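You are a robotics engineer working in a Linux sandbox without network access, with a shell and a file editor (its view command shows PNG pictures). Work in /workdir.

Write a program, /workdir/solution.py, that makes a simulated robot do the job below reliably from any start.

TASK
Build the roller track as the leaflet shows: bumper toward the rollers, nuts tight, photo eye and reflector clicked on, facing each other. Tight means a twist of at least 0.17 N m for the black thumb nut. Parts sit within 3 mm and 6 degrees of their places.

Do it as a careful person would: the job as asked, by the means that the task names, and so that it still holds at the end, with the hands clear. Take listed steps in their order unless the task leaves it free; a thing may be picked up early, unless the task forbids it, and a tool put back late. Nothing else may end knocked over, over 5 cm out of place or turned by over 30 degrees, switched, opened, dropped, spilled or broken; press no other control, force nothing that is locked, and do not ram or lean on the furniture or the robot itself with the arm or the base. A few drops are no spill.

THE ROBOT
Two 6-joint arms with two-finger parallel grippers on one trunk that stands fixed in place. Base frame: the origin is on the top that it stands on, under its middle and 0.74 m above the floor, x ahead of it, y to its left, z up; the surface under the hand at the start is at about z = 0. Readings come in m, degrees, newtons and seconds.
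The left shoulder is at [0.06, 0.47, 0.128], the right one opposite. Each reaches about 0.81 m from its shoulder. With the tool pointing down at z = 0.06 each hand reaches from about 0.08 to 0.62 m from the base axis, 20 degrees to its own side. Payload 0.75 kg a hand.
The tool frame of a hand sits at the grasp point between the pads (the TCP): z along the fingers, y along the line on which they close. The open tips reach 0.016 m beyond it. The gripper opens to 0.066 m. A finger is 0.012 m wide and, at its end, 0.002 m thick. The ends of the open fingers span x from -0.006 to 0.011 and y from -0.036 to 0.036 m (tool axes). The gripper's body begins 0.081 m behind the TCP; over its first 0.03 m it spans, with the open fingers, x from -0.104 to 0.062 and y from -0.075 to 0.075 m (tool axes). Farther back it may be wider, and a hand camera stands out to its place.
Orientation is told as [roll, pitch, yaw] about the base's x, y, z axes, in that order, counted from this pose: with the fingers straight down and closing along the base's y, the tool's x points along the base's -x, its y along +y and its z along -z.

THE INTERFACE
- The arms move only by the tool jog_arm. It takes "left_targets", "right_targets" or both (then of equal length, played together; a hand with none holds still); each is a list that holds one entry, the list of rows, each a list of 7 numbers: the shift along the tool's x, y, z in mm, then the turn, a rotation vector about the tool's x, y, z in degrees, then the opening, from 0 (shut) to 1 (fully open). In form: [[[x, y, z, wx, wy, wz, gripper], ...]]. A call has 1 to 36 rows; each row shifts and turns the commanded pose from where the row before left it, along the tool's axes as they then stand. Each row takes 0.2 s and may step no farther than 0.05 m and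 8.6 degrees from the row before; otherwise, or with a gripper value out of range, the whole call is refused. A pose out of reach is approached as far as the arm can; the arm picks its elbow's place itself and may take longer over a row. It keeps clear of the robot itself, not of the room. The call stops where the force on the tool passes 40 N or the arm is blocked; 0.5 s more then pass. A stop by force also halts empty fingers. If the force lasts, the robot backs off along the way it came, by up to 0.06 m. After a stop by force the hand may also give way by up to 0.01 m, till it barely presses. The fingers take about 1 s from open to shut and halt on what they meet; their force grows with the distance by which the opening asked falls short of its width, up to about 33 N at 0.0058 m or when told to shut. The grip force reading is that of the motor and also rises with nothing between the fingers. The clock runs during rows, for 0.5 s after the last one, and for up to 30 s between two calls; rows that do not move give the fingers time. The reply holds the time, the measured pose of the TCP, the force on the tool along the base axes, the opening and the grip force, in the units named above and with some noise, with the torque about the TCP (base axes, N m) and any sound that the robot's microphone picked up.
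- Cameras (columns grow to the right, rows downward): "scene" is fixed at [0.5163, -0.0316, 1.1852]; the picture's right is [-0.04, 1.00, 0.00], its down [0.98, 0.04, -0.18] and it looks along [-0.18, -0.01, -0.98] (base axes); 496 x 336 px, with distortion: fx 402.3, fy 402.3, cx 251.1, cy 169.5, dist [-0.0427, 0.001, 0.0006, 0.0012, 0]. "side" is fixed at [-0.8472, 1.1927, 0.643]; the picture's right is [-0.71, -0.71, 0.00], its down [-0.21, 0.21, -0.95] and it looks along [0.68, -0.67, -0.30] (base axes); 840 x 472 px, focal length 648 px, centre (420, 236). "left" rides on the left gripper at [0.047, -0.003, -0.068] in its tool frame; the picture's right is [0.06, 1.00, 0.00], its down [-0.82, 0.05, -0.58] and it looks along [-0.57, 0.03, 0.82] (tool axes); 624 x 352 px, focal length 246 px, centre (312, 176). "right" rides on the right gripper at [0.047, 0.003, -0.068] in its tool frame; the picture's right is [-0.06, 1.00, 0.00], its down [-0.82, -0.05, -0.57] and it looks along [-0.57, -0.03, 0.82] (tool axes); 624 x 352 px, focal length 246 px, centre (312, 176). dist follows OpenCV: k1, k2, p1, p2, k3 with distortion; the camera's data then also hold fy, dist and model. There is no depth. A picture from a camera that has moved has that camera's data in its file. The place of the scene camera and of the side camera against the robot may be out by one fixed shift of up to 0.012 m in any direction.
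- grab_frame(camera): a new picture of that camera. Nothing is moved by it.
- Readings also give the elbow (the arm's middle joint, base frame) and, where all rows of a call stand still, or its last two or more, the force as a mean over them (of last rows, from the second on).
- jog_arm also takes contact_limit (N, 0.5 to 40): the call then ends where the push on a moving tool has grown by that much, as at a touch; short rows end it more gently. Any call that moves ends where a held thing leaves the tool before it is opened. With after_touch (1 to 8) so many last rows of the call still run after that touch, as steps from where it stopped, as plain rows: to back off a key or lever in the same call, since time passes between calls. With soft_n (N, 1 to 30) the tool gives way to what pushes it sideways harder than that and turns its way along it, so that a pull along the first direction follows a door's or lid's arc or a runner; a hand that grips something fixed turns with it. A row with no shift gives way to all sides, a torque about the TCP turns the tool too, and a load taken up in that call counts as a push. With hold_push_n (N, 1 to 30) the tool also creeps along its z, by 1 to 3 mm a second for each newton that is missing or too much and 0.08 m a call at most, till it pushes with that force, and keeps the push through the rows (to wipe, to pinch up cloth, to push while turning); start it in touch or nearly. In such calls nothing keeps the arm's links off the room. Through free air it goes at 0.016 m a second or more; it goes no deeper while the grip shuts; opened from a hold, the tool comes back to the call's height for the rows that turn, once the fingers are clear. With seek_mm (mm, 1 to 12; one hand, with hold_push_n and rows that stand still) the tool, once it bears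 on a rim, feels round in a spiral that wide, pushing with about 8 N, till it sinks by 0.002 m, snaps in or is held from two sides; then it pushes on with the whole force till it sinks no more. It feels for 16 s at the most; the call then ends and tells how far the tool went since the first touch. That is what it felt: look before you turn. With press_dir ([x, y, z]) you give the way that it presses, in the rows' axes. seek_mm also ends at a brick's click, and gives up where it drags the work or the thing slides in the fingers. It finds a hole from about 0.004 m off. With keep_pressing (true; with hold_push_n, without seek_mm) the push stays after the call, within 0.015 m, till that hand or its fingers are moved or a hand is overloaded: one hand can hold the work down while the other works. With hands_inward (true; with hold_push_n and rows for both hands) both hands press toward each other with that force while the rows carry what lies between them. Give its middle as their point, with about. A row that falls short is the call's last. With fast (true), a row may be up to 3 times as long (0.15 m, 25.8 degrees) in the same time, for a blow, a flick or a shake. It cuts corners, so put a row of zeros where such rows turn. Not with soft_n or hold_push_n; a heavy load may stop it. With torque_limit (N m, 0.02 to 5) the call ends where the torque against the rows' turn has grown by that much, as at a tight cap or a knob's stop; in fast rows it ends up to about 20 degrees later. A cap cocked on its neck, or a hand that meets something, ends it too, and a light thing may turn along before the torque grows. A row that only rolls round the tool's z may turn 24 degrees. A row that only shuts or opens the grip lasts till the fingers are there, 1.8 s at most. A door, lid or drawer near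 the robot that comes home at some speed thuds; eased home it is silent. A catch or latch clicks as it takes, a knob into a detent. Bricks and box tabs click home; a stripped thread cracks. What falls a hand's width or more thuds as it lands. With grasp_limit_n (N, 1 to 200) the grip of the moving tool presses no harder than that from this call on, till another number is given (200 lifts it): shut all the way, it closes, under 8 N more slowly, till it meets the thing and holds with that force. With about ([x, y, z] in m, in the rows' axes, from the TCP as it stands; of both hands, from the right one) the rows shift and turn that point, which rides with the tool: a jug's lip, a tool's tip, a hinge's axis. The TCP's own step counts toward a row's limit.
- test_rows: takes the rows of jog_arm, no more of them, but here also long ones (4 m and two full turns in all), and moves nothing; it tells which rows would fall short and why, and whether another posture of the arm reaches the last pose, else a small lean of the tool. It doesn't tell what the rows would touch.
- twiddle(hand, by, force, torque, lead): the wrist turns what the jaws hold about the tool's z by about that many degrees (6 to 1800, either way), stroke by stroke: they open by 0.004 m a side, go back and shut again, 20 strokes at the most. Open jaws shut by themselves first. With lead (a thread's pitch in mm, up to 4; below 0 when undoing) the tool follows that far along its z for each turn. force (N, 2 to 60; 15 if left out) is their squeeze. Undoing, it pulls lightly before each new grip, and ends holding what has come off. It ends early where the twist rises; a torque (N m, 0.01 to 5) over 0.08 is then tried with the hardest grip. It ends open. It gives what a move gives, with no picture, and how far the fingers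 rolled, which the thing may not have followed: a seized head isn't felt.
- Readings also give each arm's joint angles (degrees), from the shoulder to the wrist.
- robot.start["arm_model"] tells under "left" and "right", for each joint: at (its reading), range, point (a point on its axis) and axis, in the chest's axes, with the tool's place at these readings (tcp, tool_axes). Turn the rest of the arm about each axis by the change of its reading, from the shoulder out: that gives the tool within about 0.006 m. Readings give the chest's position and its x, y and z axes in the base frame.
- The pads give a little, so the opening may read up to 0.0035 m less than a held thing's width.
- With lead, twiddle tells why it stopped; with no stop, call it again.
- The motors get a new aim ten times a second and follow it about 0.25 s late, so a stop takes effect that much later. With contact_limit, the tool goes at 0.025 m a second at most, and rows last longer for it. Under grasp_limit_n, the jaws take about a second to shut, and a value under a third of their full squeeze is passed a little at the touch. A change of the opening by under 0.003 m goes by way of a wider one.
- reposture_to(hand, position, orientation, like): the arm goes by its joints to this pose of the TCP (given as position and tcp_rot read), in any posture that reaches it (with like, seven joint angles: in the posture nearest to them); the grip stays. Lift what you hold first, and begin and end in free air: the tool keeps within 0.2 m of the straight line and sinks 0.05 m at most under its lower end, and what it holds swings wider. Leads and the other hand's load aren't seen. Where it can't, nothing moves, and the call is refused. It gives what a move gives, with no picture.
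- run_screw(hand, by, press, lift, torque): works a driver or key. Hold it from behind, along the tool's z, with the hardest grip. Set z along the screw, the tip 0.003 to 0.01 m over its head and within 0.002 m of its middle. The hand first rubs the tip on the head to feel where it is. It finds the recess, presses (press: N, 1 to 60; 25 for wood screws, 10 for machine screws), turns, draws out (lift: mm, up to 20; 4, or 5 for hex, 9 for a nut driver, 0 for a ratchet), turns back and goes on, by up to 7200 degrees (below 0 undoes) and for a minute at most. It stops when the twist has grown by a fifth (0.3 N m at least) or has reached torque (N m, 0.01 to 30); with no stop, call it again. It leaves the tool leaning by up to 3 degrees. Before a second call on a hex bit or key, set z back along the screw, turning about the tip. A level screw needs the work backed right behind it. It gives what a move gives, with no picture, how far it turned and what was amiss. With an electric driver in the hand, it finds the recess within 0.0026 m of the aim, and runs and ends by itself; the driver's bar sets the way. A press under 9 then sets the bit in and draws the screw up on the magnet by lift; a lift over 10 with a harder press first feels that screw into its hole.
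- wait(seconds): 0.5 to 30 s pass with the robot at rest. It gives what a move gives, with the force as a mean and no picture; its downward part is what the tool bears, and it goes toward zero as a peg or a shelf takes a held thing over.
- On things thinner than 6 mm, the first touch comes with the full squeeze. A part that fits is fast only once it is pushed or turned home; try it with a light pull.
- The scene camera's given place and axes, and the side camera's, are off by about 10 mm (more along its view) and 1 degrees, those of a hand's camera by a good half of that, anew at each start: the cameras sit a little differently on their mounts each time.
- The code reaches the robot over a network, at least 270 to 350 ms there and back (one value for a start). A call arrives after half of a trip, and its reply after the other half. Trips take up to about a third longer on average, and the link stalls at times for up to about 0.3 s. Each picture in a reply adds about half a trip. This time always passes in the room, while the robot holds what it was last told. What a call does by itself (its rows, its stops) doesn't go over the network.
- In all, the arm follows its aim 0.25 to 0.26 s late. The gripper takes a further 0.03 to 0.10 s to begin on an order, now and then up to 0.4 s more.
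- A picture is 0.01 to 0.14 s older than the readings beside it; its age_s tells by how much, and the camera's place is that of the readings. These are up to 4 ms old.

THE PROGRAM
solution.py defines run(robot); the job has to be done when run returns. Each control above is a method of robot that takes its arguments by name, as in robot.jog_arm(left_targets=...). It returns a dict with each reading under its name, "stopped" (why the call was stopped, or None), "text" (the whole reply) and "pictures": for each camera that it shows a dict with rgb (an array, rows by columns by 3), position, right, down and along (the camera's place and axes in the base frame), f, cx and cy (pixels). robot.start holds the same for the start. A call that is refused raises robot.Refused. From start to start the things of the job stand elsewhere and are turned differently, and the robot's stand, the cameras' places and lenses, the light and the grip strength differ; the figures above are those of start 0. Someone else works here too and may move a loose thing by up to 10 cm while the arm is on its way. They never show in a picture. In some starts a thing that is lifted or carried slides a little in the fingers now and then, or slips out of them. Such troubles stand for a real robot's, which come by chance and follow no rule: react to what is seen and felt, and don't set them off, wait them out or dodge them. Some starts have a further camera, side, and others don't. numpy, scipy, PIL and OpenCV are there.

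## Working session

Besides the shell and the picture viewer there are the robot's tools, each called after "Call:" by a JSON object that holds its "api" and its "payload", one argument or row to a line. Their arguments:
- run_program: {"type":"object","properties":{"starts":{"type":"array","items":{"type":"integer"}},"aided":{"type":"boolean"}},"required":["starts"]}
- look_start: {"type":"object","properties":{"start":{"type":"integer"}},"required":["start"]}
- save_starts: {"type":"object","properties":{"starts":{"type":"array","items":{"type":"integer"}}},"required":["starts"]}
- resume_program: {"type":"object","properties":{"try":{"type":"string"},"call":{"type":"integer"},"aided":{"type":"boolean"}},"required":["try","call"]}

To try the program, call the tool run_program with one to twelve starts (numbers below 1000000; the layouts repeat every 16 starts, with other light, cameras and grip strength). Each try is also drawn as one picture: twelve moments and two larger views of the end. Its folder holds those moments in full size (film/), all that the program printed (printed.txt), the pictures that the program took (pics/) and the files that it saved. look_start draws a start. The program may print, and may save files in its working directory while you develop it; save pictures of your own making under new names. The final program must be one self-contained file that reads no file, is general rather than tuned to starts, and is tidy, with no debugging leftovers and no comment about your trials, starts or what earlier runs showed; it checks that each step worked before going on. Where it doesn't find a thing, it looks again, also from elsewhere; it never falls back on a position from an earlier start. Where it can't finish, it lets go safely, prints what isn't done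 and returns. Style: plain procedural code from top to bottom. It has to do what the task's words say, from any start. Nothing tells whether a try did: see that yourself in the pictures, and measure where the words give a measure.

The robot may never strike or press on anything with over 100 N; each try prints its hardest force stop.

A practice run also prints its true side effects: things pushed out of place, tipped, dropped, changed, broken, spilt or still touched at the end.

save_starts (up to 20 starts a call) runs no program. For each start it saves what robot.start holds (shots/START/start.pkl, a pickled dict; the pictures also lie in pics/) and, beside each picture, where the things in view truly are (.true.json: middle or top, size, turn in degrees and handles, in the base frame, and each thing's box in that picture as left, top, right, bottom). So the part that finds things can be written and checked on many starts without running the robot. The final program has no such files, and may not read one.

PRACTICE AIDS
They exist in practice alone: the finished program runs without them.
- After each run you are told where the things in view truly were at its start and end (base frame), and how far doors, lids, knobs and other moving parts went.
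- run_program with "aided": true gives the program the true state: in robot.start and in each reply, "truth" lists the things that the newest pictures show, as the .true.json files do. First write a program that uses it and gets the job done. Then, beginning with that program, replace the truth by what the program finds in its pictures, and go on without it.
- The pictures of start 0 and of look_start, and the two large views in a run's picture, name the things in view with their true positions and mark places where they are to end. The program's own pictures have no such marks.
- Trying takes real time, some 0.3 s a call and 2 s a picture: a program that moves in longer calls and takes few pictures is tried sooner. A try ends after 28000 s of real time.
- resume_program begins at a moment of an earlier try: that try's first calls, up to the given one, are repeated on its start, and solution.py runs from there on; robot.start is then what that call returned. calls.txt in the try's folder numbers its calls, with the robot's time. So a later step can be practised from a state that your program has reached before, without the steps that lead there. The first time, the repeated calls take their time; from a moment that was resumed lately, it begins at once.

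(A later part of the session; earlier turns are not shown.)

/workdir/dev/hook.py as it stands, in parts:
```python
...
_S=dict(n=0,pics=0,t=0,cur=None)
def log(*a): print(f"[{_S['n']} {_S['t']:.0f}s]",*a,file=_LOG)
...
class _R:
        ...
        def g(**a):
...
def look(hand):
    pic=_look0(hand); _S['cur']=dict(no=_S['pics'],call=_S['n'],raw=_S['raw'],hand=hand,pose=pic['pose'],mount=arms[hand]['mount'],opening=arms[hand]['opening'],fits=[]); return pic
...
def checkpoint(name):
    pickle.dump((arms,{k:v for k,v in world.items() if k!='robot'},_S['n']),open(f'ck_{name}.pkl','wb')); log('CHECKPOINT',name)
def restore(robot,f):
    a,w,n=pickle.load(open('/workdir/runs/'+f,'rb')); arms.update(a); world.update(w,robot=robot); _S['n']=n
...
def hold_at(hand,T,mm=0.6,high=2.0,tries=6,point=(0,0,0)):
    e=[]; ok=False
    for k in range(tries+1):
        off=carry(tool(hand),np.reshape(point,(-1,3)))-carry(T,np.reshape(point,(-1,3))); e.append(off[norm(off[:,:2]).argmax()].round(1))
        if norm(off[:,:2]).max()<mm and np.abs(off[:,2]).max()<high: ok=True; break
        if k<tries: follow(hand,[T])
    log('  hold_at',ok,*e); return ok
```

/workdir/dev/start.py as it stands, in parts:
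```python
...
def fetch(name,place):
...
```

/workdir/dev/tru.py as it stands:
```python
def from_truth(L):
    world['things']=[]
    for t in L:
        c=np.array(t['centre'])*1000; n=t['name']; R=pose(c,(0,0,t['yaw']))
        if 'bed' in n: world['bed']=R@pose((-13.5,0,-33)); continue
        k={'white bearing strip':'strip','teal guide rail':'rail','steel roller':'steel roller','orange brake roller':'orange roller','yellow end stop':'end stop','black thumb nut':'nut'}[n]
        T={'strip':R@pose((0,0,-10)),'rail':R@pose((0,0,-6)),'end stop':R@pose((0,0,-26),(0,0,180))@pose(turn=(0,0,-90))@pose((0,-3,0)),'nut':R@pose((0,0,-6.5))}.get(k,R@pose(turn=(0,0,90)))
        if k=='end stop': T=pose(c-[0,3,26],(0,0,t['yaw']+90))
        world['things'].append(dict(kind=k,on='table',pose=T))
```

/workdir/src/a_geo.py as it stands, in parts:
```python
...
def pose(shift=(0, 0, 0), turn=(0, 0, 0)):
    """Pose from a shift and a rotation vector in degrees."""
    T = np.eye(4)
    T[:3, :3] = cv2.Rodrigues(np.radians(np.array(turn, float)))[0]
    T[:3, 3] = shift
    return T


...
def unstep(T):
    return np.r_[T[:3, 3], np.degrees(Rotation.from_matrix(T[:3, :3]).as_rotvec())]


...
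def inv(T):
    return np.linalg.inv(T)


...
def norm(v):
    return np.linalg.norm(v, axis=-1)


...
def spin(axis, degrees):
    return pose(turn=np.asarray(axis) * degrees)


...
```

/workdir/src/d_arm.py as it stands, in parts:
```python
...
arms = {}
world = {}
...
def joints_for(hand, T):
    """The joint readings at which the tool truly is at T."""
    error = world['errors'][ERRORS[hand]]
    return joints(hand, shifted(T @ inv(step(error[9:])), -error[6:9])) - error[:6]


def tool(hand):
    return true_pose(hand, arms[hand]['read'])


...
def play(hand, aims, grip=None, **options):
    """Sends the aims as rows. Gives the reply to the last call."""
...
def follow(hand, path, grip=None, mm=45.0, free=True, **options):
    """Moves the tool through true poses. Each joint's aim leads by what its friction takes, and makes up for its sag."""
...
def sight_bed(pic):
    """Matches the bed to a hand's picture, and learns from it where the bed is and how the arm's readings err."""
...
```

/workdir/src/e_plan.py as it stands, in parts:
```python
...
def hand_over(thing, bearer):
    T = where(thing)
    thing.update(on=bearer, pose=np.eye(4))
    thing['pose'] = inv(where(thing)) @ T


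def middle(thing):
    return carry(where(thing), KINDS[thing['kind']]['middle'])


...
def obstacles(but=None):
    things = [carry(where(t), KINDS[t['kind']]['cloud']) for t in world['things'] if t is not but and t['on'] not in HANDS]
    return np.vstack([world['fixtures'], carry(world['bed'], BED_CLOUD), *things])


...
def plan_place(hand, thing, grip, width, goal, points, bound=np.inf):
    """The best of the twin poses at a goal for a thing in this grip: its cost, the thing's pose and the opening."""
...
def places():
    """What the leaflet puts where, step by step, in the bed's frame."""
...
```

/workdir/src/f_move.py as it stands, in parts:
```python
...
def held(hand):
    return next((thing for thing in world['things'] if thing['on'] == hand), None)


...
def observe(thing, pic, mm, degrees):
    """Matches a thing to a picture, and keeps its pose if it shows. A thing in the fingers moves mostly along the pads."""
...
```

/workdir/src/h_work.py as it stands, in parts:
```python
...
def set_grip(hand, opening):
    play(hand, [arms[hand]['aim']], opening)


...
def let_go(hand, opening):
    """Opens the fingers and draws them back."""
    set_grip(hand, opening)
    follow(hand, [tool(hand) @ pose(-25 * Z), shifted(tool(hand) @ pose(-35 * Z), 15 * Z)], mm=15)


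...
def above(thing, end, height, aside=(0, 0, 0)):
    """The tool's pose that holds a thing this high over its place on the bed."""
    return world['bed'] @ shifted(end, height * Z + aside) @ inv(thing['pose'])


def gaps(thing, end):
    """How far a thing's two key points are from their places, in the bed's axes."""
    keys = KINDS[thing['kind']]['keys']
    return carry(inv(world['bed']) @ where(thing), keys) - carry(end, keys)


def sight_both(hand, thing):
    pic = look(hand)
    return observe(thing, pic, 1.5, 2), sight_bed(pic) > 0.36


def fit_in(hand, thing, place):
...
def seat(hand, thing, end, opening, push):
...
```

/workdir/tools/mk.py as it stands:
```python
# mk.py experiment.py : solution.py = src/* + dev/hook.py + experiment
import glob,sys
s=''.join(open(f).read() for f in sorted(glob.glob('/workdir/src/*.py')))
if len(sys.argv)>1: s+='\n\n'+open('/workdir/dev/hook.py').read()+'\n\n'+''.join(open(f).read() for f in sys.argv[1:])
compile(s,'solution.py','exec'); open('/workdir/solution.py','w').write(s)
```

View /workdir/v/a.png

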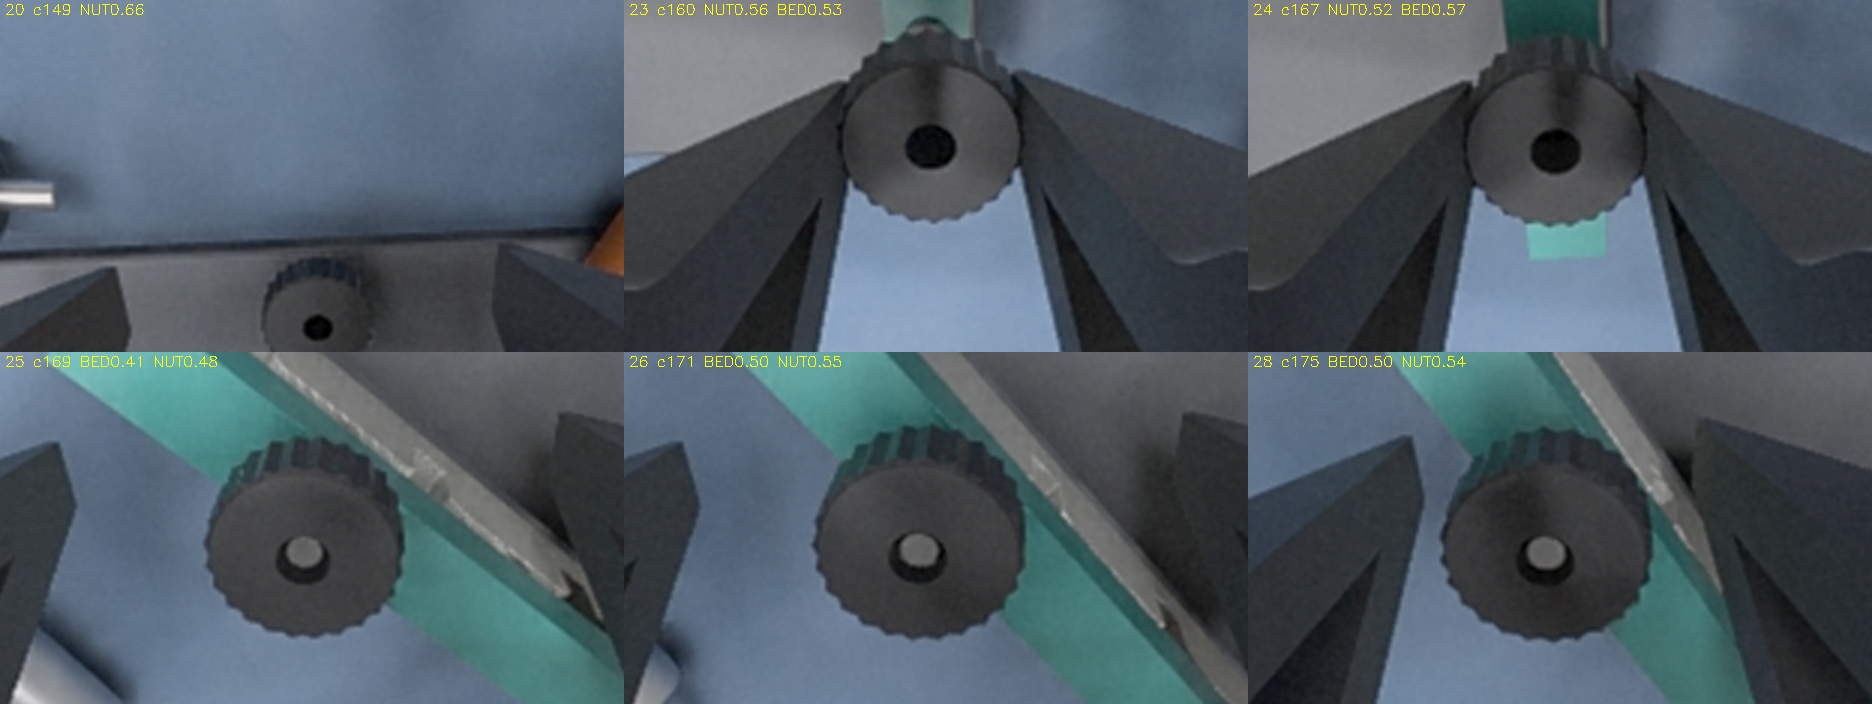

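View /workdir/v/b.png

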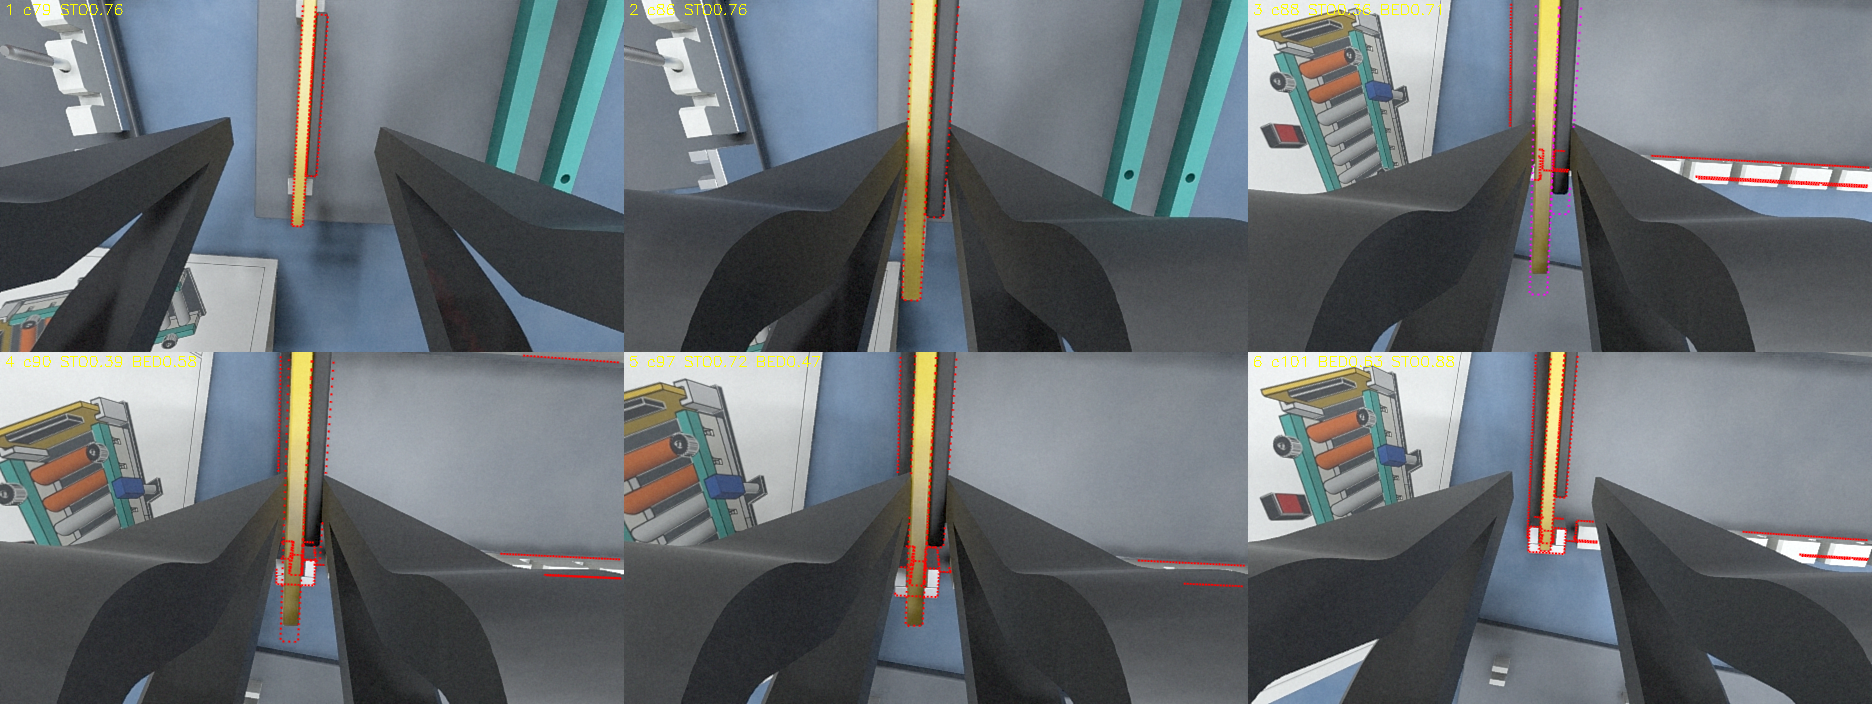

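```bash
cd /workdir
cat > dev/e12.py <<'E'
def over_nut(hand,place,roll,height):
    T=world['bed']@place@pose((0,0,height+16),180*Y)
    return T@spin(Z,roll-joints_for(hand,T)[5])
def roll(hand,by,per,**o):
    n=int(abs(by)/per)+1
    return play(hand,[arms[hand]['aim']@spin(Z,by*(k+1)/n) for k in range(n)],**o)
@dev
def run(robot):
    restore(robot,'014_start0/ck_nut.pkl'); _S['verbose']=1
    hand='right'; thing=held(hand); place=places()[4][0][1]
    cost, end, opening = plan_place(hand, thing, inv(thing['pose']), thing['width'], world['bed'] @ place, obstacles()); end = inv(world['bed']) @ end
    for h in (9,6,4,2):
        follow(hand, [above(thing, end, h)], mm=3, free=False); log('down',h,gaps(thing,end)[0])
    hand_over(thing,'table'); set_grip(hand,36)
    def nut():
        pic=look(hand); sight_bed(pic); observe(thing,pic,2,1); g=gaps(thing,end)[0]; log('NUT',g); return g[2]
    z=nut()
    for k in range(9):
        T=over_nut(hand,place,-140,max(z,0)+3.5)
        if k==0: follow(hand,[T@spin(Z,210),T@spin(Z,140),T@spin(Z,70),T] if joints_for(hand,tool(hand))[5]>70 else [T@spin(Z,70),T])
        hold_at(hand,T,0.7,1.5,5,16*Z)
        play(hand,[arms[hand]['aim']],0,grasp_limit_n=12)
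        a=joints_for(hand,tool(hand))[5]
        r=roll(hand,280,20,torque_limit=0.12); b=joints_for(hand,tool(hand))[5]; log('ROLLED',b-a,unstep(inv(world['bed']@place)@tool(hand))[:3])
        set_grip(hand,36); z=nut()
        if k in (2,5) or r['stopped']: checkpoint(f'k{k}')
        if r['stopped']: break
        roll(hand,a-b,24)
E
python tools/mk.py dev/start.py dev/e12.py
```

```text
(no output)
```

Call:
{"api": "resume_program", "payload": {
  "try": "014_start0",
  "call": 163,
  "aided": true
}}

```text
start 0: the program ran to its end; ended at 470 s after 66 calls; force stops 0; side effects: none; picture: runs/015_start0/film.png
truly, at the start (base frame, m): roller track bed middle [0.335, -0.007, 0.033], turned 9.0 degrees; white bearing strip middle [0.426, 0.314, 0.018], turned 178.0 degrees; teal guide rail middle [0.36, 0.393, 0.014], turned 0.0 degrees; white bearing strip middle [0.458, 0.251, 0.018], turned 0.0 degrees; teal guide rail middle [0.36, 0.348, 0.014], turned 0.0 degrees; steel roller middle [0.275, -0.299, 0.018], turned -110.0 degrees; steel roller middle [0.201, -0.189, 0.01], turned 85.0 degrees; steel roller middle [0.573, -0.467, 0.01], turned 151.0 degrees; steel roller middle [0.371, -0.294, 0.018], turned 0.0 degrees; steel roller middle [0.56, -0.332, 0.01], turned -57.0 degrees; steel roller middle [0.446, -0.519, 0.01], turned -173.0 degrees; orange brake roller middle [0.074, -0.285, 0.01], turned 172.0 degrees; orange brake roller middle [0.411, -0.171, 0.014], turned 178.0 degrees; yellow end stop middle [0.426, 0.208, 0.034], turned -90.0 degrees; black thumb nut middle [0.207, -0.469, 0.007], turned 162.0 degrees; black thumb nut middle [0.321, -0.222, 0.015], turned -150.0 degrees
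truly, at the end (base frame, m): roller track bed middle [0.335, -0.005, 0.033], turned 9.0 degrees; white bearing strip middle [0.333, -0.071, 0.028], turned -171.0 degrees; teal guide rail middle [0.313, 0.056, 0.044], turned 9.0 degrees; white bearing strip middle [0.313, 0.056, 0.028], turned -171.0 degrees; teal guide rail middle [0.333, -0.072, 0.044], turned -171.0 degrees; steel roller middle [0.275, -0.299, 0.018], turned -110.0 degrees; steel roller middle [0.201, -0.189, 0.01], turned 85.0 degrees; steel roller middle [0.573, -0.467, 0.01], turned 151.0 degrees; steel roller middle [0.371, -0.294, 0.018], turned 0.0 degrees; steel roller middle [0.56, -0.332, 0.01], turned -57.0 degrees; steel roller middle [0.446, -0.519, 0.01], turned -173.0 degrees; orange brake roller middle [0.074, -0.285, 0.01], turned 172.0 degrees; orange brake roller middle [0.411, -0.171, 0.014], turned 178.0 degrees; yellow end stop middle [0.48, 0.016, 0.036], turned 9.0 degrees; black thumb nut middle [0.207, -0.469, 0.007], turned 162.0 degrees; black thumb nut middle [0.229, -0.088, 0.056], turned 84.0 degrees
```

```bash
cd /workdir; cut -c1-260 runs/015_start0/log.txt | grep -v "BED m\|NUT m" 
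```

```text
[164 339s]   > jog_arm {} F [3.5, 6.3, 1.2] M [-0.23, 0.13, 0.04] open 0.0215 32.9 
[164 339s] down 9 [-0.37  0.42  7.62]
[165 340s]   > jog_arm {} F [-3.1, -2.2, 1.4] M [-0.22, 0.23, 0.02] open 0.0215 33.1 
[165 340s] down 6 [-0.62  0.84  6.22]
[166 341s]   > jog_arm {} F [1.2, 4.9, 12.3] M [-0.37, 0.12, 0.02] open 0.0215 33.0 
[166 341s] down 4 [-0.61  1.43  4.22]
[167 342s]   > jog_arm {} F [-0.5, -2.1, 7.2] M [-0.01, -0.04, 0.04] open 0.0215 32.7 
[167 342s] down 2 [-0.61  1.43  4.12]
[168 344s]   > jog_arm {} F [0.0, 1.1, 0.7] M [-0.01, 0.02, -0.01] open 0.0363 0.1 
[169 344s] NUT [-0.17  0.25  5.43]
[170 348s]   > jog_arm {} F [-4.4, -9.0, -2.5] M [0.17, -0.05, -0.02] open 0.0363 0.0 
[170 348s]   hold_at True [ 0.1 -0.1 -0.1]
[171 350s]   > jog_arm {'grasp_limit_n': 12} F [-4.2, -5.7, 1.1] M [0.27, -0.1, -0.07] open 0.0218 10.1 
[172 356s]   > jog_arm {'torque_limit': 0.12} F [0.3, 2.0, 0.8] M [-0.15, 0.14, 0.02] open 0.0218 9.5 
[172 356s] ROLLED 279.72477668246336 [-0.5   0.79 23.95]
[173 357s]   > jog_arm {} F [-1.0, -1.5, -0.1] M [0.03, -0.05, 0.04] open 0.0359 0.1 
[174 357s] NUT [-0.31  0.16  4.51]
[175 361s]   > jog_arm {} F [-3.7, -8.6, -1.8] M [0.26, -0.15, -0.02] open 0.0359 0.2 
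[176 362s]   > jog_arm {} F [1.7, 3.5, -1.3] M [0.18, 0.03, -0.05] open 0.0359 0.1 
[177 363s]   > jog_arm {} F [4.0, 8.8, 0.8] M [-0.24, 0.23, 0.03] open 0.0359 0.1 
[178 364s]   > jog_arm {} F [-1.6, -3.4, -4.6] M [0.17, -0.14, 0.01] open 0.0359 0.0 
[179 365s]   > jog_arm {} F [-2.3, -4.0, -4.7] M [0.26, -0.2, 0.02] open 0.0359 0.1 
[179 365s]   hold_at True [-1.3  1.  -0.3] [0.6 0.4 0.2] [-0.1 -1.1 -1.8] [-0.9 -0.2 -1.9] [-0.2 -0.  -1.4]
[180 367s]   > jog_arm {'grasp_limit_n': 12} F [-0.5, -0.2, 0.2] M [0.09, 0.15, -0.01] open 0.0222 10.3 
[181 372s]   > jog_arm {'torque_limit': 0.12} F [-0.3, 3.6, -0.6] M [-0.15, 0.18, -0.01] open 0.0218 10.1 
[181 372s] ROLLED 279.43697767331366 [-0.6   1.27 24.65]
[182 374s]   > jog_arm {} F [0.3, 1.9, -2.7] M [0.09, 0.02, 0.03] open 0.0359 0.1 
[183 374s] NUT [-0.08  0.33  3.54]
[184 378s]   > jog_arm {} F [-0.6, -0.8, -3.9] M [0.21, -0.02, 0.02] open 0.0359 0.1 
[185 379s]   > jog_arm {} F [3.0, 4.8, 3.3] M [-0.25, 0.21, -0.05] open 0.0359 0.1 
[186 380s]   > jog_arm {} F [1.3, 3.9, 3.6] M [-0.11, -0.09, 0.03] open 0.0359 0.0 
[186 380s]   hold_at True [0.8 0.8 2.3] [0.8 0.1 1.7] [0.4 0.1 0.8]
[187 382s]   > jog_arm {'grasp_limit_n': 12} F [1.1, 2.3, 4.7] M [-0.14, 0.03, -0.03] open 0.0226 9.2 
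[188 387s]   > jog_arm {'torque_limit': 0.12} F [0.2, 0.9, 4.1] M [-0.2, -0.05, 0.08] open 0.0218 9.5 
[188 387s] ROLLED 279.32926362495164 [-0.59  0.17 22.55]
[189 389s]   > jog_arm {} F [0.5, 0.7, -0.6] M [-0.03, 0.02, 0.01] open 0.0359 0.0 
[190 389s] NUT [-0.32  0.46  2.98]
[190 389s] CHECKPOINT k2
[191 392s]   > jog_arm {} F [1.5, 3.8, 3.3] M [-0.24, 0.19, -0.03] open 0.0359 0.1 
[191 392s]   hold_at True [-0.6 -0.3 -0.5]
[192 395s]   > jog_arm {'grasp_limit_n': 12} F [0.2, 2.1, 3.5] M [-0.04, 0.18, -0.02] open 0.0222 9.9 
[193 399s]   > jog_arm {'torque_limit': 0.12} F [2.3, 4.9, 3.3] M [0.02, -0.13, 0.05] open 0.0218 10.0 
[193 399s] ROLLED 279.2577152564203 [-0.34 -0.87 21.06]
[194 401s]   > jog_arm {} F [0.0, 0.9, 0.0] M [-0.06, 0.02, -0.04] open 0.0359 0.0 
[195 401s] NUT [-0.3   0.58  2.05]
[196 405s]   > jog_arm {} F [0.9, 1.2, 2.0] M [-0.05, 0.07, -0.05] open 0.0359 0.2 
[197 406s]   > jog_arm {} F [-2.1, -5.6, -2.6] M [0.16, 0.03, -0.09] open 0.0359 0.0 
[198 407s]   > jog_arm {} F [1.1, 0.1, -0.5] M [-0.27, 0.22, -0.05] open 0.0359 0.1 
[198 407s]   hold_at True [-1.1 -1.  -0.7] [-0.4 -0.7 -0.3] [ 0.5 -0.3 -0.1]
[199 408s]   > jog_arm {'grasp_limit_n': 12} F [0.4, 0.5, 0.2] M [-0.11, -0.09, 0.03] open 0.0226 10.4 
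[200 413s]   > jog_arm {'torque_limit': 0.12} F [-0.9, -2.4, -1.0] M [-0.17, 0.16, 0.0] open 0.0218 10.0 
[200 413s] ROLLED 279.2647418507481 [-0.82  2.03 21.19]
[201 415s]   > jog_arm {} F [0.6, 0.5, 0.0] M [-0.11, 0.03, -0.01] open 0.0359 0.0 
[202 415s] NUT [-0.35  0.59  1.42]
[203 419s]   > jog_arm {} F [0.9, 2.5, 0.2] M [-0.26, 0.23, -0.07] open 0.0359 0.1 
[204 420s]   > jog_arm {} F [1.4, 4.3, 0.5] M [0.09, -0.15, 0.02] open 0.0359 0.1 
[205 421s]   > jog_arm {} F [2.2, 6.1, 0.7] M [0.21, 0.02, 0.01] open 0.0359 0.2 
[205 421s]   hold_at True [-0.3  0.6  0.6] [-0.3  1.1  0.7] [-0.   0.2  0.2]
[206 423s]   > jog_arm {'grasp_limit_n': 12} F [1.8, 6.9, -0.6] M [-0.22, 0.09, -0.02] open 0.0222 9.8 
[207 428s]   > jog_arm {'torque_limit': 0.12} F [0.6, 1.7, -0.6] M [-0.15, 0.04, 0.1] open 0.0218 9.5 
[207 428s] ROLLED 279.26568831265627 [-0.54 -0.73 19.79]
[208 430s]   > jog_arm {} F [0.5, 0.4, -0.2] M [-0.09, 0.06, -0.01] open 0.0359 0.1 
[209 430s] NUT [-0.52  0.31  0.29]
[209 430s] CHECKPOINT k5
[210 434s]   > jog_arm {} F [0.8, -0.4, 0.8] M [-0.21, -0.04, 0.08] open 0.0359 0.0 
[211 435s]   > jog_arm {} F [-3.0, -5.6, -0.2] M [-0.29, 0.17, -0.03] open 0.0359 0.0 
[211 435s]   hold_at True [-1.1 -2.  -0.2] [-0.5 -0.3 -0.1]
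[212 437s]   > jog_arm {'grasp_limit_n': 12} F [-0.6, -2.9, 0.1] M [-0.23, -0.03, 0.02] open 0.0222 9.9 
[213 441s]   > jog_arm {'torque_limit': 0.12} F [-2.1, -3.7, 0.4] M [-0.18, 0.14, 0.02] open 0.0218 10.0 
[213 441s] ROLLED 279.6316512475558 [-0.55  1.44 19.94]
[214 442s]   > jog_arm {} F [-0.1, 0.3, 0.2] M [-0.05, 0.05, 0.0] open 0.0359 0.1 
[215 442s] NUT [-0.21  0.68  0.04]
[216 446s]   > jog_arm {} F [1.4, 1.7, 0.5] M [-0.26, 0.18, 0.0] open 0.0359 0.0 
[217 447s]   > jog_arm {} F [3.0, 7.6, 0.2] M [0.19, 0.0, -0.03] open 0.0359 0.2 
[217 447s]   hold_at True [1.  1.4 0.5] [-0.2  0.1 -0.5]
[218 449s]   > jog_arm {'grasp_limit_n': 12} F [4.8, 11.1, 1.1] M [-0.27, 0.15, -0.02] open 0.0226 8.9 
[219 455s]   > jog_arm {'torque_limit': 0.12} F [4.4, 7.6, 0.2] M [-0.27, 0.21, 0.16] open 0.0218 11.0 
[219 455s] ROLLED 278.3302572198647 [-0.63 -0.84 18.94]
[220 456s]   > jog_arm {} F [1.0, 0.5, -0.5] M [-0.07, 0.03, -0.02] open 0.0359 0.1 
[221 456s] NUT [-0.16  0.64 -0.84]
[222 460s]   > jog_arm {} F [1.8, 3.8, 0.4] M [-0.22, 0.03, 0.06] open 0.0359 0.0 
[223 461s]   > jog_arm {} F [-2.3, -4.0, -3.0] M [-0.22, 0.1, -0.04] open 0.0359 0.1 
[224 462s]   > jog_arm {} F [-2.4, -4.8, -1.8] M [-0.24, 0.13, -0.04] open 0.0359 0.0 
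[225 463s]   > jog_arm {} F [-2.1, -2.7, -0.5] M [-0.28, 0.06, 0.01] open 0.0359 0.1 
[225 463s]   hold_at True [-1.6 -1.7 -0.6] [-1.  -0.8 -0.4] [-0.8 -0.5 -0.2] [-0.2  0.2  0.1]
[226 465s]   > jog_arm {'grasp_limit_n': 12} F [-2.8, -3.1, -0.4] M [0.33, -0.14, -0.06] open 0.0218 10.2 
[227 468s]   > jog_arm {'torque_limit': 0.12} F [-2.5, -1.7, 1.5] M [0.15, -0.08, 0.02] open 0.0086 1.3 stopped in row 7 (right hand): the torque grew by the amount asked; the commanded pose is now the measured one
[227 468s] ROLLED 97.85370063034169 [  2.68 -10.87  19.83]
[228 470s]   > jog_arm {} F [0.8, 2.3, 0.6] M [-0.31, 0.12, 0.03] open 0.0355 0.2 
[229 470s] NUT [-0.37  1.93 -0.22]
[229 470s] CHECKPOINT k8
```

```bash
cd /workdir
cat > dev/e13.py <<'E'
def over_nut(hand,place,roll,height,off=0):
    T=world['bed']@place@pose((0,0,height+16),180*Y)
    return T@spin(Z,roll-joints_for(hand,T)[5])@pose(-off*X)
@dev
def run(robot):
    restore(robot,'015_start0/ck_k5.pkl'); _S['verbose']=1
    hand='right'; place=places()[4][0][1]; thing=min(world['things'],key=lambda t:norm(middle(t)-(world['bed']@place)[:3,3])); end=place
    def nut():
        pic=look(hand); world['doubt'][30:,30:]+=np.diag([.5,.5,.2])**2; sight_bed(pic); observe(thing,pic,1,1); g=gaps(thing,end)[0]; log('NUT',g,unstep(world['bed'])); return g[2]
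    for k in range(5):
        a=joints_for(hand,tool(hand))[5]
        follow(hand,[over_nut(hand,place,r,4,2.5) for r in np.linspace(a,-140 if k<2 else -20,8)])
        hold_at(hand,over_nut(hand,place,-140 if k<2 else -20,4,2.5),0.7,1.5,5,16*Z)
        play(hand,[arms[hand]['aim']],0,grasp_limit_n=200)
        a=joints_for(hand,tool(hand))[5]
        r=follow(hand,[over_nut(hand,place,r,4,2.5) for r in np.arange(a,140 if k<2 else 20,6 if k<2 else 3)],free=False,torque_limit=(0.2,0.2,0.2,0.3,0.45)[k])
        b=joints_for(hand,tool(hand))[5]; log('ROLLED',b-a,unstep(inv(world['bed']@place)@tool(hand))[:3])
        set_grip(hand,36); nut()
    hand_over(thing,'bed'); let_go(hand,36)
    world['things']+=[dict(kind='photo eye',on='table',pose=pose((312,501,0),155*Z)),dict(kind='reflector',on='table',pose=pose((143,260,0),145*Z))]
    checkpoint('eye')
    for name,place in places()[5]:
        hand,thing=fetch(name,place)
        r=fit_in(hand,thing,place)
        if not r: log('FAILED'); return
        end,opening=r
        for push in (0,2,4,6,8,10):
            follow(hand, [above(thing, end, -push)], mm=3, free=False); log('push',push,gaps(thing,end)[0])
        sight_both(hand,thing); log('seen',gaps(thing,end)[0])
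        seat(hand,thing,end,opening,0)
E
python tools/mk.py dev/start.py dev/e13.py
```

```text
(no output)
```

Call:
{"api": "resume_program", "payload": {
  "try": "015_start0",
  "call": 209,
  "aided": true
}}

```text
start 0: the program ran to its end; ended at 628 s after 98 calls; force stops 0; side effects: none; picture: runs/016_start0/film.png
truly, at the start (base frame, m): roller track bed middle [0.335, -0.007, 0.033], turned 9.0 degrees; white bearing strip middle [0.426, 0.314, 0.018], turned 178.0 degrees; teal guide rail middle [0.36, 0.393, 0.014], turned 0.0 degrees; white bearing strip middle [0.458, 0.251, 0.018], turned 0.0 degrees; teal guide rail middle [0.36, 0.348, 0.014], turned 0.0 degrees; steel roller middle [0.275, -0.299, 0.018], turned -110.0 degrees; steel roller middle [0.201, -0.189, 0.01], turned 85.0 degrees; steel roller middle [0.573, -0.467, 0.01], turned 151.0 degrees; steel roller middle [0.371, -0.294, 0.018], turned 0.0 degrees; steel roller middle [0.56, -0.332, 0.01], turned -57.0 degrees; steel roller middle [0.446, -0.519, 0.01], turned -173.0 degrees; orange brake roller middle [0.074, -0.285, 0.01], turned 172.0 degrees; orange brake roller middle [0.411, -0.171, 0.014], turned 178.0 degrees; yellow end stop middle [0.426, 0.208, 0.034], turned -90.0 degrees; black thumb nut middle [0.207, -0.469, 0.007], turned 162.0 degrees; black thumb nut middle [0.321, -0.222, 0.015], turned -150.0 degrees
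truly, at the end (base frame, m): roller track bed middle [0.335, -0.007, 0.033], turned 10.0 degrees; white bearing strip middle [0.333, -0.073, 0.028], turned -170.0 degrees; teal guide rail middle [0.312, 0.054, 0.044], turned 10.0 degrees; white bearing strip middle [0.312, 0.054, 0.028], turned -170.0 degrees; teal guide rail middle [0.333, -0.074, 0.044], turned -171.0 degrees; steel roller middle [0.275, -0.299, 0.018], turned -110.0 degrees; steel roller middle [0.201, -0.189, 0.01], turned 85.0 degrees; steel roller middle [0.573, -0.467, 0.01], turned 151.0 degrees; steel roller middle [0.371, -0.294, 0.018], turned 0.0 degrees; steel roller middle [0.56, -0.332, 0.01], turned -57.0 degrees; steel roller middle [0.446, -0.519, 0.01], turned -173.0 degrees; orange brake roller middle [0.074, -0.285, 0.01], turned 172.0 degrees; orange brake roller middle [0.411, -0.171, 0.014], turned 178.0 degrees; yellow end stop middle [0.48, 0.016, 0.036], turned 10.0 degrees; black thumb nut middle [0.207, -0.469, 0.007], turned 162.0 degrees; black thumb nut middle [0.229, -0.091, 0.056], turned 57.0 degrees
```

```bash
cd /workdir; cut -c1-260 runs/016_start0/log.txt | grep -v "BED m\|NUT m" | awk '/jog_arm \{\} F/ && length($0)<100 && !/open 0.02[0-9]* 3/ {next} {print}' 
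```

```text
[213 444s]   hold_at True [-0.7  0.6 -0.9] [ 0.8 -0.5  1. ] [ 0.4 -0.5  0.2]
[214 446s]   > jog_arm {'grasp_limit_n': 200} F [-3.7, -6.6, -0.2] M [0.47, -0.07, -0.02] open 0.0215 33.1 
[215 458s]   > jog_arm {'torque_limit': 0.2} F [7.9, 16.8, -3.9] M [-0.5, 0.06, 0.07] open 0.0215 33.0 
[216 461s]   > jog_arm {'torque_limit': 0.2} F [7.6, 14.1, -2.0] M [-0.34, 0.36, 0.01] open 0.0215 32.9 
[216 461s] ROLLED 276.2870482272866 [ 0.   -2.54 19.12]
[218 462s] NUT [-0.42  0.49 -0.37] [320.41 -12.63   0.     0.     0.     9.55]
[221 476s]   hold_at True [-1.1 -0.5 -0.3] [0.4 0.2 0.7]
[222 477s]   > jog_arm {'grasp_limit_n': 200} F [-3.3, -3.4, 1.6] M [0.05, 0.02, -0.01] open 0.0218 33.0 
[223 488s]   > jog_arm {'torque_limit': 0.2} F [3.1, 8.7, -4.4] M [0.06, -0.16, 0.0] open 0.0211 32.6 
[224 491s]   > jog_arm {'torque_limit': 0.2} F [4.2, 8.5, -4.6] M [0.17, -0.17, 0.22] open 0.0211 33.1 
[224 491s] ROLLED 274.5764092943556 [-0.24 -1.16 19.87]
[226 492s] NUT [-0.32  0.77 -0.48] [320.23 -12.9    0.     0.     0.     9.61]
[228 501s]   hold_at True [ 0.8 -0.3  0.2] [ 0.6 -0.   0.2]
[229 502s]   > jog_arm {'grasp_limit_n': 200} F [2.4, 5.4, -0.5] M [-0.12, -0.13, 0.05] open 0.0226 33.1 
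[230 508s]   > jog_arm {'torque_limit': 0.2} F [-0.6, -2.7, -0.4] M [0.12, 0.09, 0.36] open 0.0215 33.1 
[230 508s] ROLLED 36.855071394478436 [ 0.34  1.04 19.66]
[232 509s] NUT [ 0.22  0.72 -0.72] [320.32 -13.24   0.     0.     0.     9.49]
[234 513s]   hold_at True [0.7 1.6 0.6] [-0.3  0.1  0.5]
[235 514s]   > jog_arm {'grasp_limit_n': 200} F [4.5, 8.4, 2.0] M [-0.17, 0.34, 0.03] open 0.0222 33.4 
[236 518s]   > jog_arm {'torque_limit': 0.3} F [-1.6, -4.8, -3.5] M [0.2, -0.05, 0.11] open 0.0215 32.7 
[236 518s] ROLLED 38.164410594797644 [ 0.62  1.81 19.78]
[238 520s] NUT [ 0.08  0.75 -0.65] [320.13 -13.29   0.     0.     0.     9.47]
[241 525s]   hold_at True [-0.2 -1.2  0. ] [0.4 1.1 0.2] [-0.2  0.4  0. ]
[242 526s]   > jog_arm {'grasp_limit_n': 200} F [2.5, 4.7, 0.4] M [0.05, 0.07, 0.13] open 0.0215 32.3 
[243 530s]   > jog_arm {'torque_limit': 0.45} F [1.4, 2.8, 7.3] M [-0.33, 0.28, 0.64] open 0.0222 32.9 
[243 530s] ROLLED 35.071842268551435 [-2.28 -0.77 19.91]
[245 531s] NUT [ 0.25  0.71 -0.78] [320.17 -13.3    0.     0.     0.     9.45]
[247 534s] CHECKPOINT eye
[247 534s] PLAN photo eye left 3.4261168988375377 False [312. 501.   0.]
[250 542s]   p6 EYE m0.60 n138 [0.28 3.44 0.94 0.08 4.6  0.54] sd [0.6 0.4 0.6 0.6 0.7 1.1] 0.1s
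[250 542s] hold 0.0 41.4
[252 546s]   hold_at True [ 2.6 -4.4  0.6] [1.3 0.2 2.2]
[253 547s] at grip [-0.66 -1.22 -0.4   0.09 -0.26 -0.19]
[254 549s]   > jog_arm {} F [2.9, 1.8, 1.7] M [-0.03, -0.03, -0.06] open 0.025 32.9 
[254 549s] closed 25.0 25.4
[255 551s]   > jog_arm {} F [1.7, 0.2, -6.8] M [0.2, -0.08, 0.11] open 0.025 32.9 
[256 551s]   p7 EYE m0.51 n142 [ 0.6   0.39  0.28  0.26  0.81 -0.34] sd [0.2 0.2 0.2 0.4 0.4 0.7] 0.1s
[256 551s] place 1.4057332096969588 41.4 lean 29.259559321807053
[257 557s]   > jog_arm {} F [0.9, -1.4, 4.2] M [0.21, 0.06, -0.01] open 0.025 33.3 
[258 557s]   p8 EYE m0.49 n142 [ 0.65 -0.18  0.71 -0.15  0.76 -0.09] sd [0.2 0.2 0.2 0.4 0.4 0.7] 0.1s
[259 559s]   > jog_arm {} F [-11.7, 17.7, -2.5] M [-0.15, -0.19, 0.04] open 0.025 32.5 
[260 559s]   p9 EYE m0.48 n142 [-0.41  0.16 -0.56  0.06 -0.68 -0.05] sd [0.2 0.2 0.3 0.4 0.5 0.8] 0.1s
[261 560s]   > jog_arm {} F [12.5, -21.8, 1.3] M [0.26, 0.07, -0.04] open 0.025 32.1 
[262 561s]   > jog_arm {} F [6.7, -13.2, -4.0] M [-0.25, -0.15, 0.02] open 0.025 33.2 
[263 562s]   > jog_arm {} F [12.9, -22.0, 0.1] M [0.25, 0.09, -0.05] open 0.025 33.4 
[264 563s]   > jog_arm {} F [8.5, -14.9, -1.4] M [0.2, 0.13, -0.04] open 0.025 32.9 
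[265 564s]   > jog_arm {} F [-1.5, 2.3, -3.7] M [-0.02, -0.09, -0.01] open 0.025 33.0 
[265 564s]   hold_at False [2.8 0.2 2.7] [ 0.7  0.4 -4.8] [ 0.7  0.2 -5.1] [-0.8 -0.4 -1.2] [-0.9 -0.5 -0.9] [1.4 0.7 0.3]
[265 564s] hover False [ 1.46  0.48 13.28  1.46  0.48 13.28]
[266 566s]   > jog_arm {} F [-0.7, 0.8, 2.0] M [-0.05, -0.12, 0.02] open 0.025 32.8 
[266 566s] down [-0.63 -1.13  4.55 -0.63 -1.13  4.55] [-0.7  0.8  2. ]
[267 566s]   p10 EYE m0.47 n142 [-0.21  0.08 -0.24  0.11 -0.25 -0.17] sd [0.2 0.2 0.3 0.4 0.5 0.7] 0.1s
[267 566s] seen [-0.78 -2.1   4.37 -0.78 -2.1   4.37]
[268 568s]   > jog_arm {} F [10.3, -18.3, -0.4] M [0.21, 0.08, -0.09] open 0.025 32.6 
[268 568s] push 0 [-0.55 -1.08  0.06]
[269 569s]   > jog_arm {} F [-8.1, 11.7, -4.2] M [-0.4, -0.18, 0.07] open 0.025 33.0 
[269 569s] push 2 [-0.6  -0.91  0.21]
[270 570s]   > jog_arm {} F [3.9, -5.8, 3.4] M [0.22, 0.18, -0.02] open 0.025 32.9 
[270 570s] push 4 [-0.25 -1.42 -0.2 ]
[271 572s]   > jog_arm {} F [-3.8, 4.7, 1.8] M [-0.36, -0.04, 0.06] open 0.025 32.6 heard: snap
[271 572s] push 6 [-0.23 -1.84 -1.71]
[272 573s]   > jog_arm {} F [-1.3, 2.3, 4.3] M [-0.18, 0.14, 0.02] open 0.025 33.1 
[272 573s] push 8 [-0.19 -1.77 -1.73]
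[273 575s]   > jog_arm {} F [-8.1, 11.1, 3.6] M [-0.38, 0.02, 0.04] open 0.025 33.1 
[273 575s] push 10 [-0.14 -1.81 -1.72]
[274 575s]   p11 EYE m0.50 n142 [-0.19  0.07 -0.21 -0.02 -0.06  0.03] sd [0.2 0.2 0.3 0.4 0.4 0.7] 0.1s
[274 575s] seen [-0.53 -2.42 -1.82]
[275 576s]   > jog_arm {} F [-3.3, 5.8, -3.0] M [-0.11, 0.03, 0.04] open 0.025 32.8 heard: pop
[275 576s] seated [-0.68 -0.59  1.33 -0.68 -0.59  1.33] [-3.3  5.8 -3. ]
[278 579s]   p12 EYE m0.62 n142 [-1.    0.25 -0.81 -0.19  2.47  0.13] sd [0.3 0.2 0.5 0.4 0.5 0.7] 0.0s
[278 579s] result True [-0.25 -1.   -0.81 -0.25 -1.   -0.81]
[278 579s] PLAN reflector left 0.16283668724321815 False [143. 260.   0.]
[281 590s]   p13 REFLECTOR m0.73 n78 [-1.32  0.44  1.23 -0.23  0.26 -0.05] sd [0.4 0.4 0.9 0.8 0.5 0.9] 0.1s
[281 590s] hold 0.0 45.2
[282 592s]   hold_at True [ 0.3 -0.6 -0.8]
[283 594s] at grip [ 1.49 -0.28 -0.42 -0.1   0.01 -0.04]
[284 595s]   > jog_arm {} F [0.8, -2.1, 3.7] M [0.17, 0.01, -0.04] open 0.0289 33.0 
[284 595s] closed 28.9 29.2
[285 597s]   > jog_arm {} F [-0.9, 0.3, -7.4] M [-0.22, -0.13, -0.06] open 0.0289 32.9 
[286 597s]   p14 REFLECTOR m0.51 n90 [-0.1  -0.13  0.01 -0.22 -0.87 -0.  ] sd [0.1 0.2 0.3 0.4 0.4 0.7] 0.1s
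[286 597s] place 0.00013057313698551666 45.2 lean 0.9388123815671371
[287 606s]   > jog_arm {} F [-7.0, 9.9, -3.8] M [-0.24, -0.2, -0.08] open 0.0289 32.6 
[288 607s]   > jog_arm {} F [1.1, -2.8, 3.8] M [0.2, 0.06, -0.04] open 0.0289 32.6 
[289 607s]   p15 REFLECTOR m0.57 n89 [-0.12  0.45  0.22  0.67  0.59 -0.07] sd [0.1 0.2 0.3 0.4 0.3 0.6] 0.1s
[290 609s]   > jog_arm {} F [-7.4, 10.2, -1.0] M [0.27, 0.08, 0.01] open 0.0289 33.6 
[291 609s]   p16 REFLECTOR m0.54 n89 [-0.2   0.06  0.34 -0.4   1.46  0.02] sd [0.2 0.2 0.3 0.5 0.3 0.6] 0.1s
[292 611s]   > jog_arm {} F [8.8, -14.2, 0.4] M [0.23, 0.09, 0.01] open 0.0289 33.2 
[293 612s]   > jog_arm {} F [10.3, -12.8, -0.6] M [0.19, 0.2, 0.05] open 0.0289 32.9 
[294 613s]   > jog_arm {} F [7.0, -9.3, -4.4] M [-0.24, -0.13, 0.0] open 0.0289 33.3 
[294 613s]   hold_at True [ 0.2 -1.3  1.8] [ 0.1 -1.5 -2.1] [ 0.6  0.2 -2.5] [ 0.2  0.3 -0.8]
[294 613s] hover True [ 0.28  0.28 12.17  0.28  0.28 12.17]
[295 614s]   > jog_arm {} F [0.8, -1.3, 4.7] M [0.33, 0.13, 0.02] open 0.0289 32.9 
[295 614s] down [0.27 0.3  2.7  0.27 0.3  2.7 ] [ 0.8 -1.3  4.7]
[296 614s]   p17 REFLECTOR m0.54 n87 [ 0.77 -0.31 -1.97  0.64 -0.77  0.27] sd [0.2 0.2 0.3 0.5 0.4 0.6] 0.1s
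[296 614s] seen [-0.24 -1.    0.81 -0.24 -1.    0.81]
[297 616s]   > jog_arm {} F [-8.5, 10.7, -0.7] M [-0.11, -0.18, -0.03] open 0.0289 32.7 
[297 616s] push 0 [-0.23 -0.15  0.41]
[298 617s]   > jog_arm {} F [0.6, -2.0, 4.6] M [0.24, 0.23, 0.1] open 0.0289 33.1 
[298 617s] push 2 [-0.41 -0.29  0.08]
[299 619s]   > jog_arm {} F [0.0, -0.6, 5.9] M [0.25, 0.25, 0.03] open 0.0289 32.7 
[299 619s] push 4 [-0.33 -0.27 -0.24]
[300 620s]   > jog_arm {} F [-4.1, 4.0, 9.7] M [0.17, 0.08, 0.06] open 0.0289 32.9 heard: snap
[300 620s] push 6 [-0.78  0.41 -1.23]
[301 622s]   > jog_arm {} F [-0.2, -1.1, 15.4] M [0.54, 0.18, 0.02] open 0.0289 32.5 
[301 622s] push 8 [-0.88  0.26 -1.24]
[302 623s]   > jog_arm {} F [-0.9, -0.1, 18.2] M [0.6, 0.31, 0.04] open 0.0289 33.4 
[302 623s] push 10 [-0.89  0.16 -1.27]
[303 623s]   p18 REFLECTOR m0.59 n87 [-0.28  0.1  -0.11  0.35  0.95  0.16] sd [0.2 0.2 0.3 0.5 0.3 0.6] 0.1s
[303 623s] seen [-0.87 -0.25 -1.49]
[304 625s]   > jog_arm {} F [7.2, -12.2, -2.8] M [0.35, -0.45, 0.05] open 0.0289 32.7 
[304 625s] seated [-1.08  0.03 -1.33 -1.08  0.03 -1.33] [  7.2 -12.2  -2.8]
[307 628s]   p19 REFLECTOR m0.58 n76 [-0.49 -0.74 -0.1   0.59  0.56  0.05] sd [0.3 0.3 1.  0.7 0.4 0.8] 0.0s
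[307 628s] result True [-0.74  0.49 -0.1  -0.74  0.49 -0.1 ]
```

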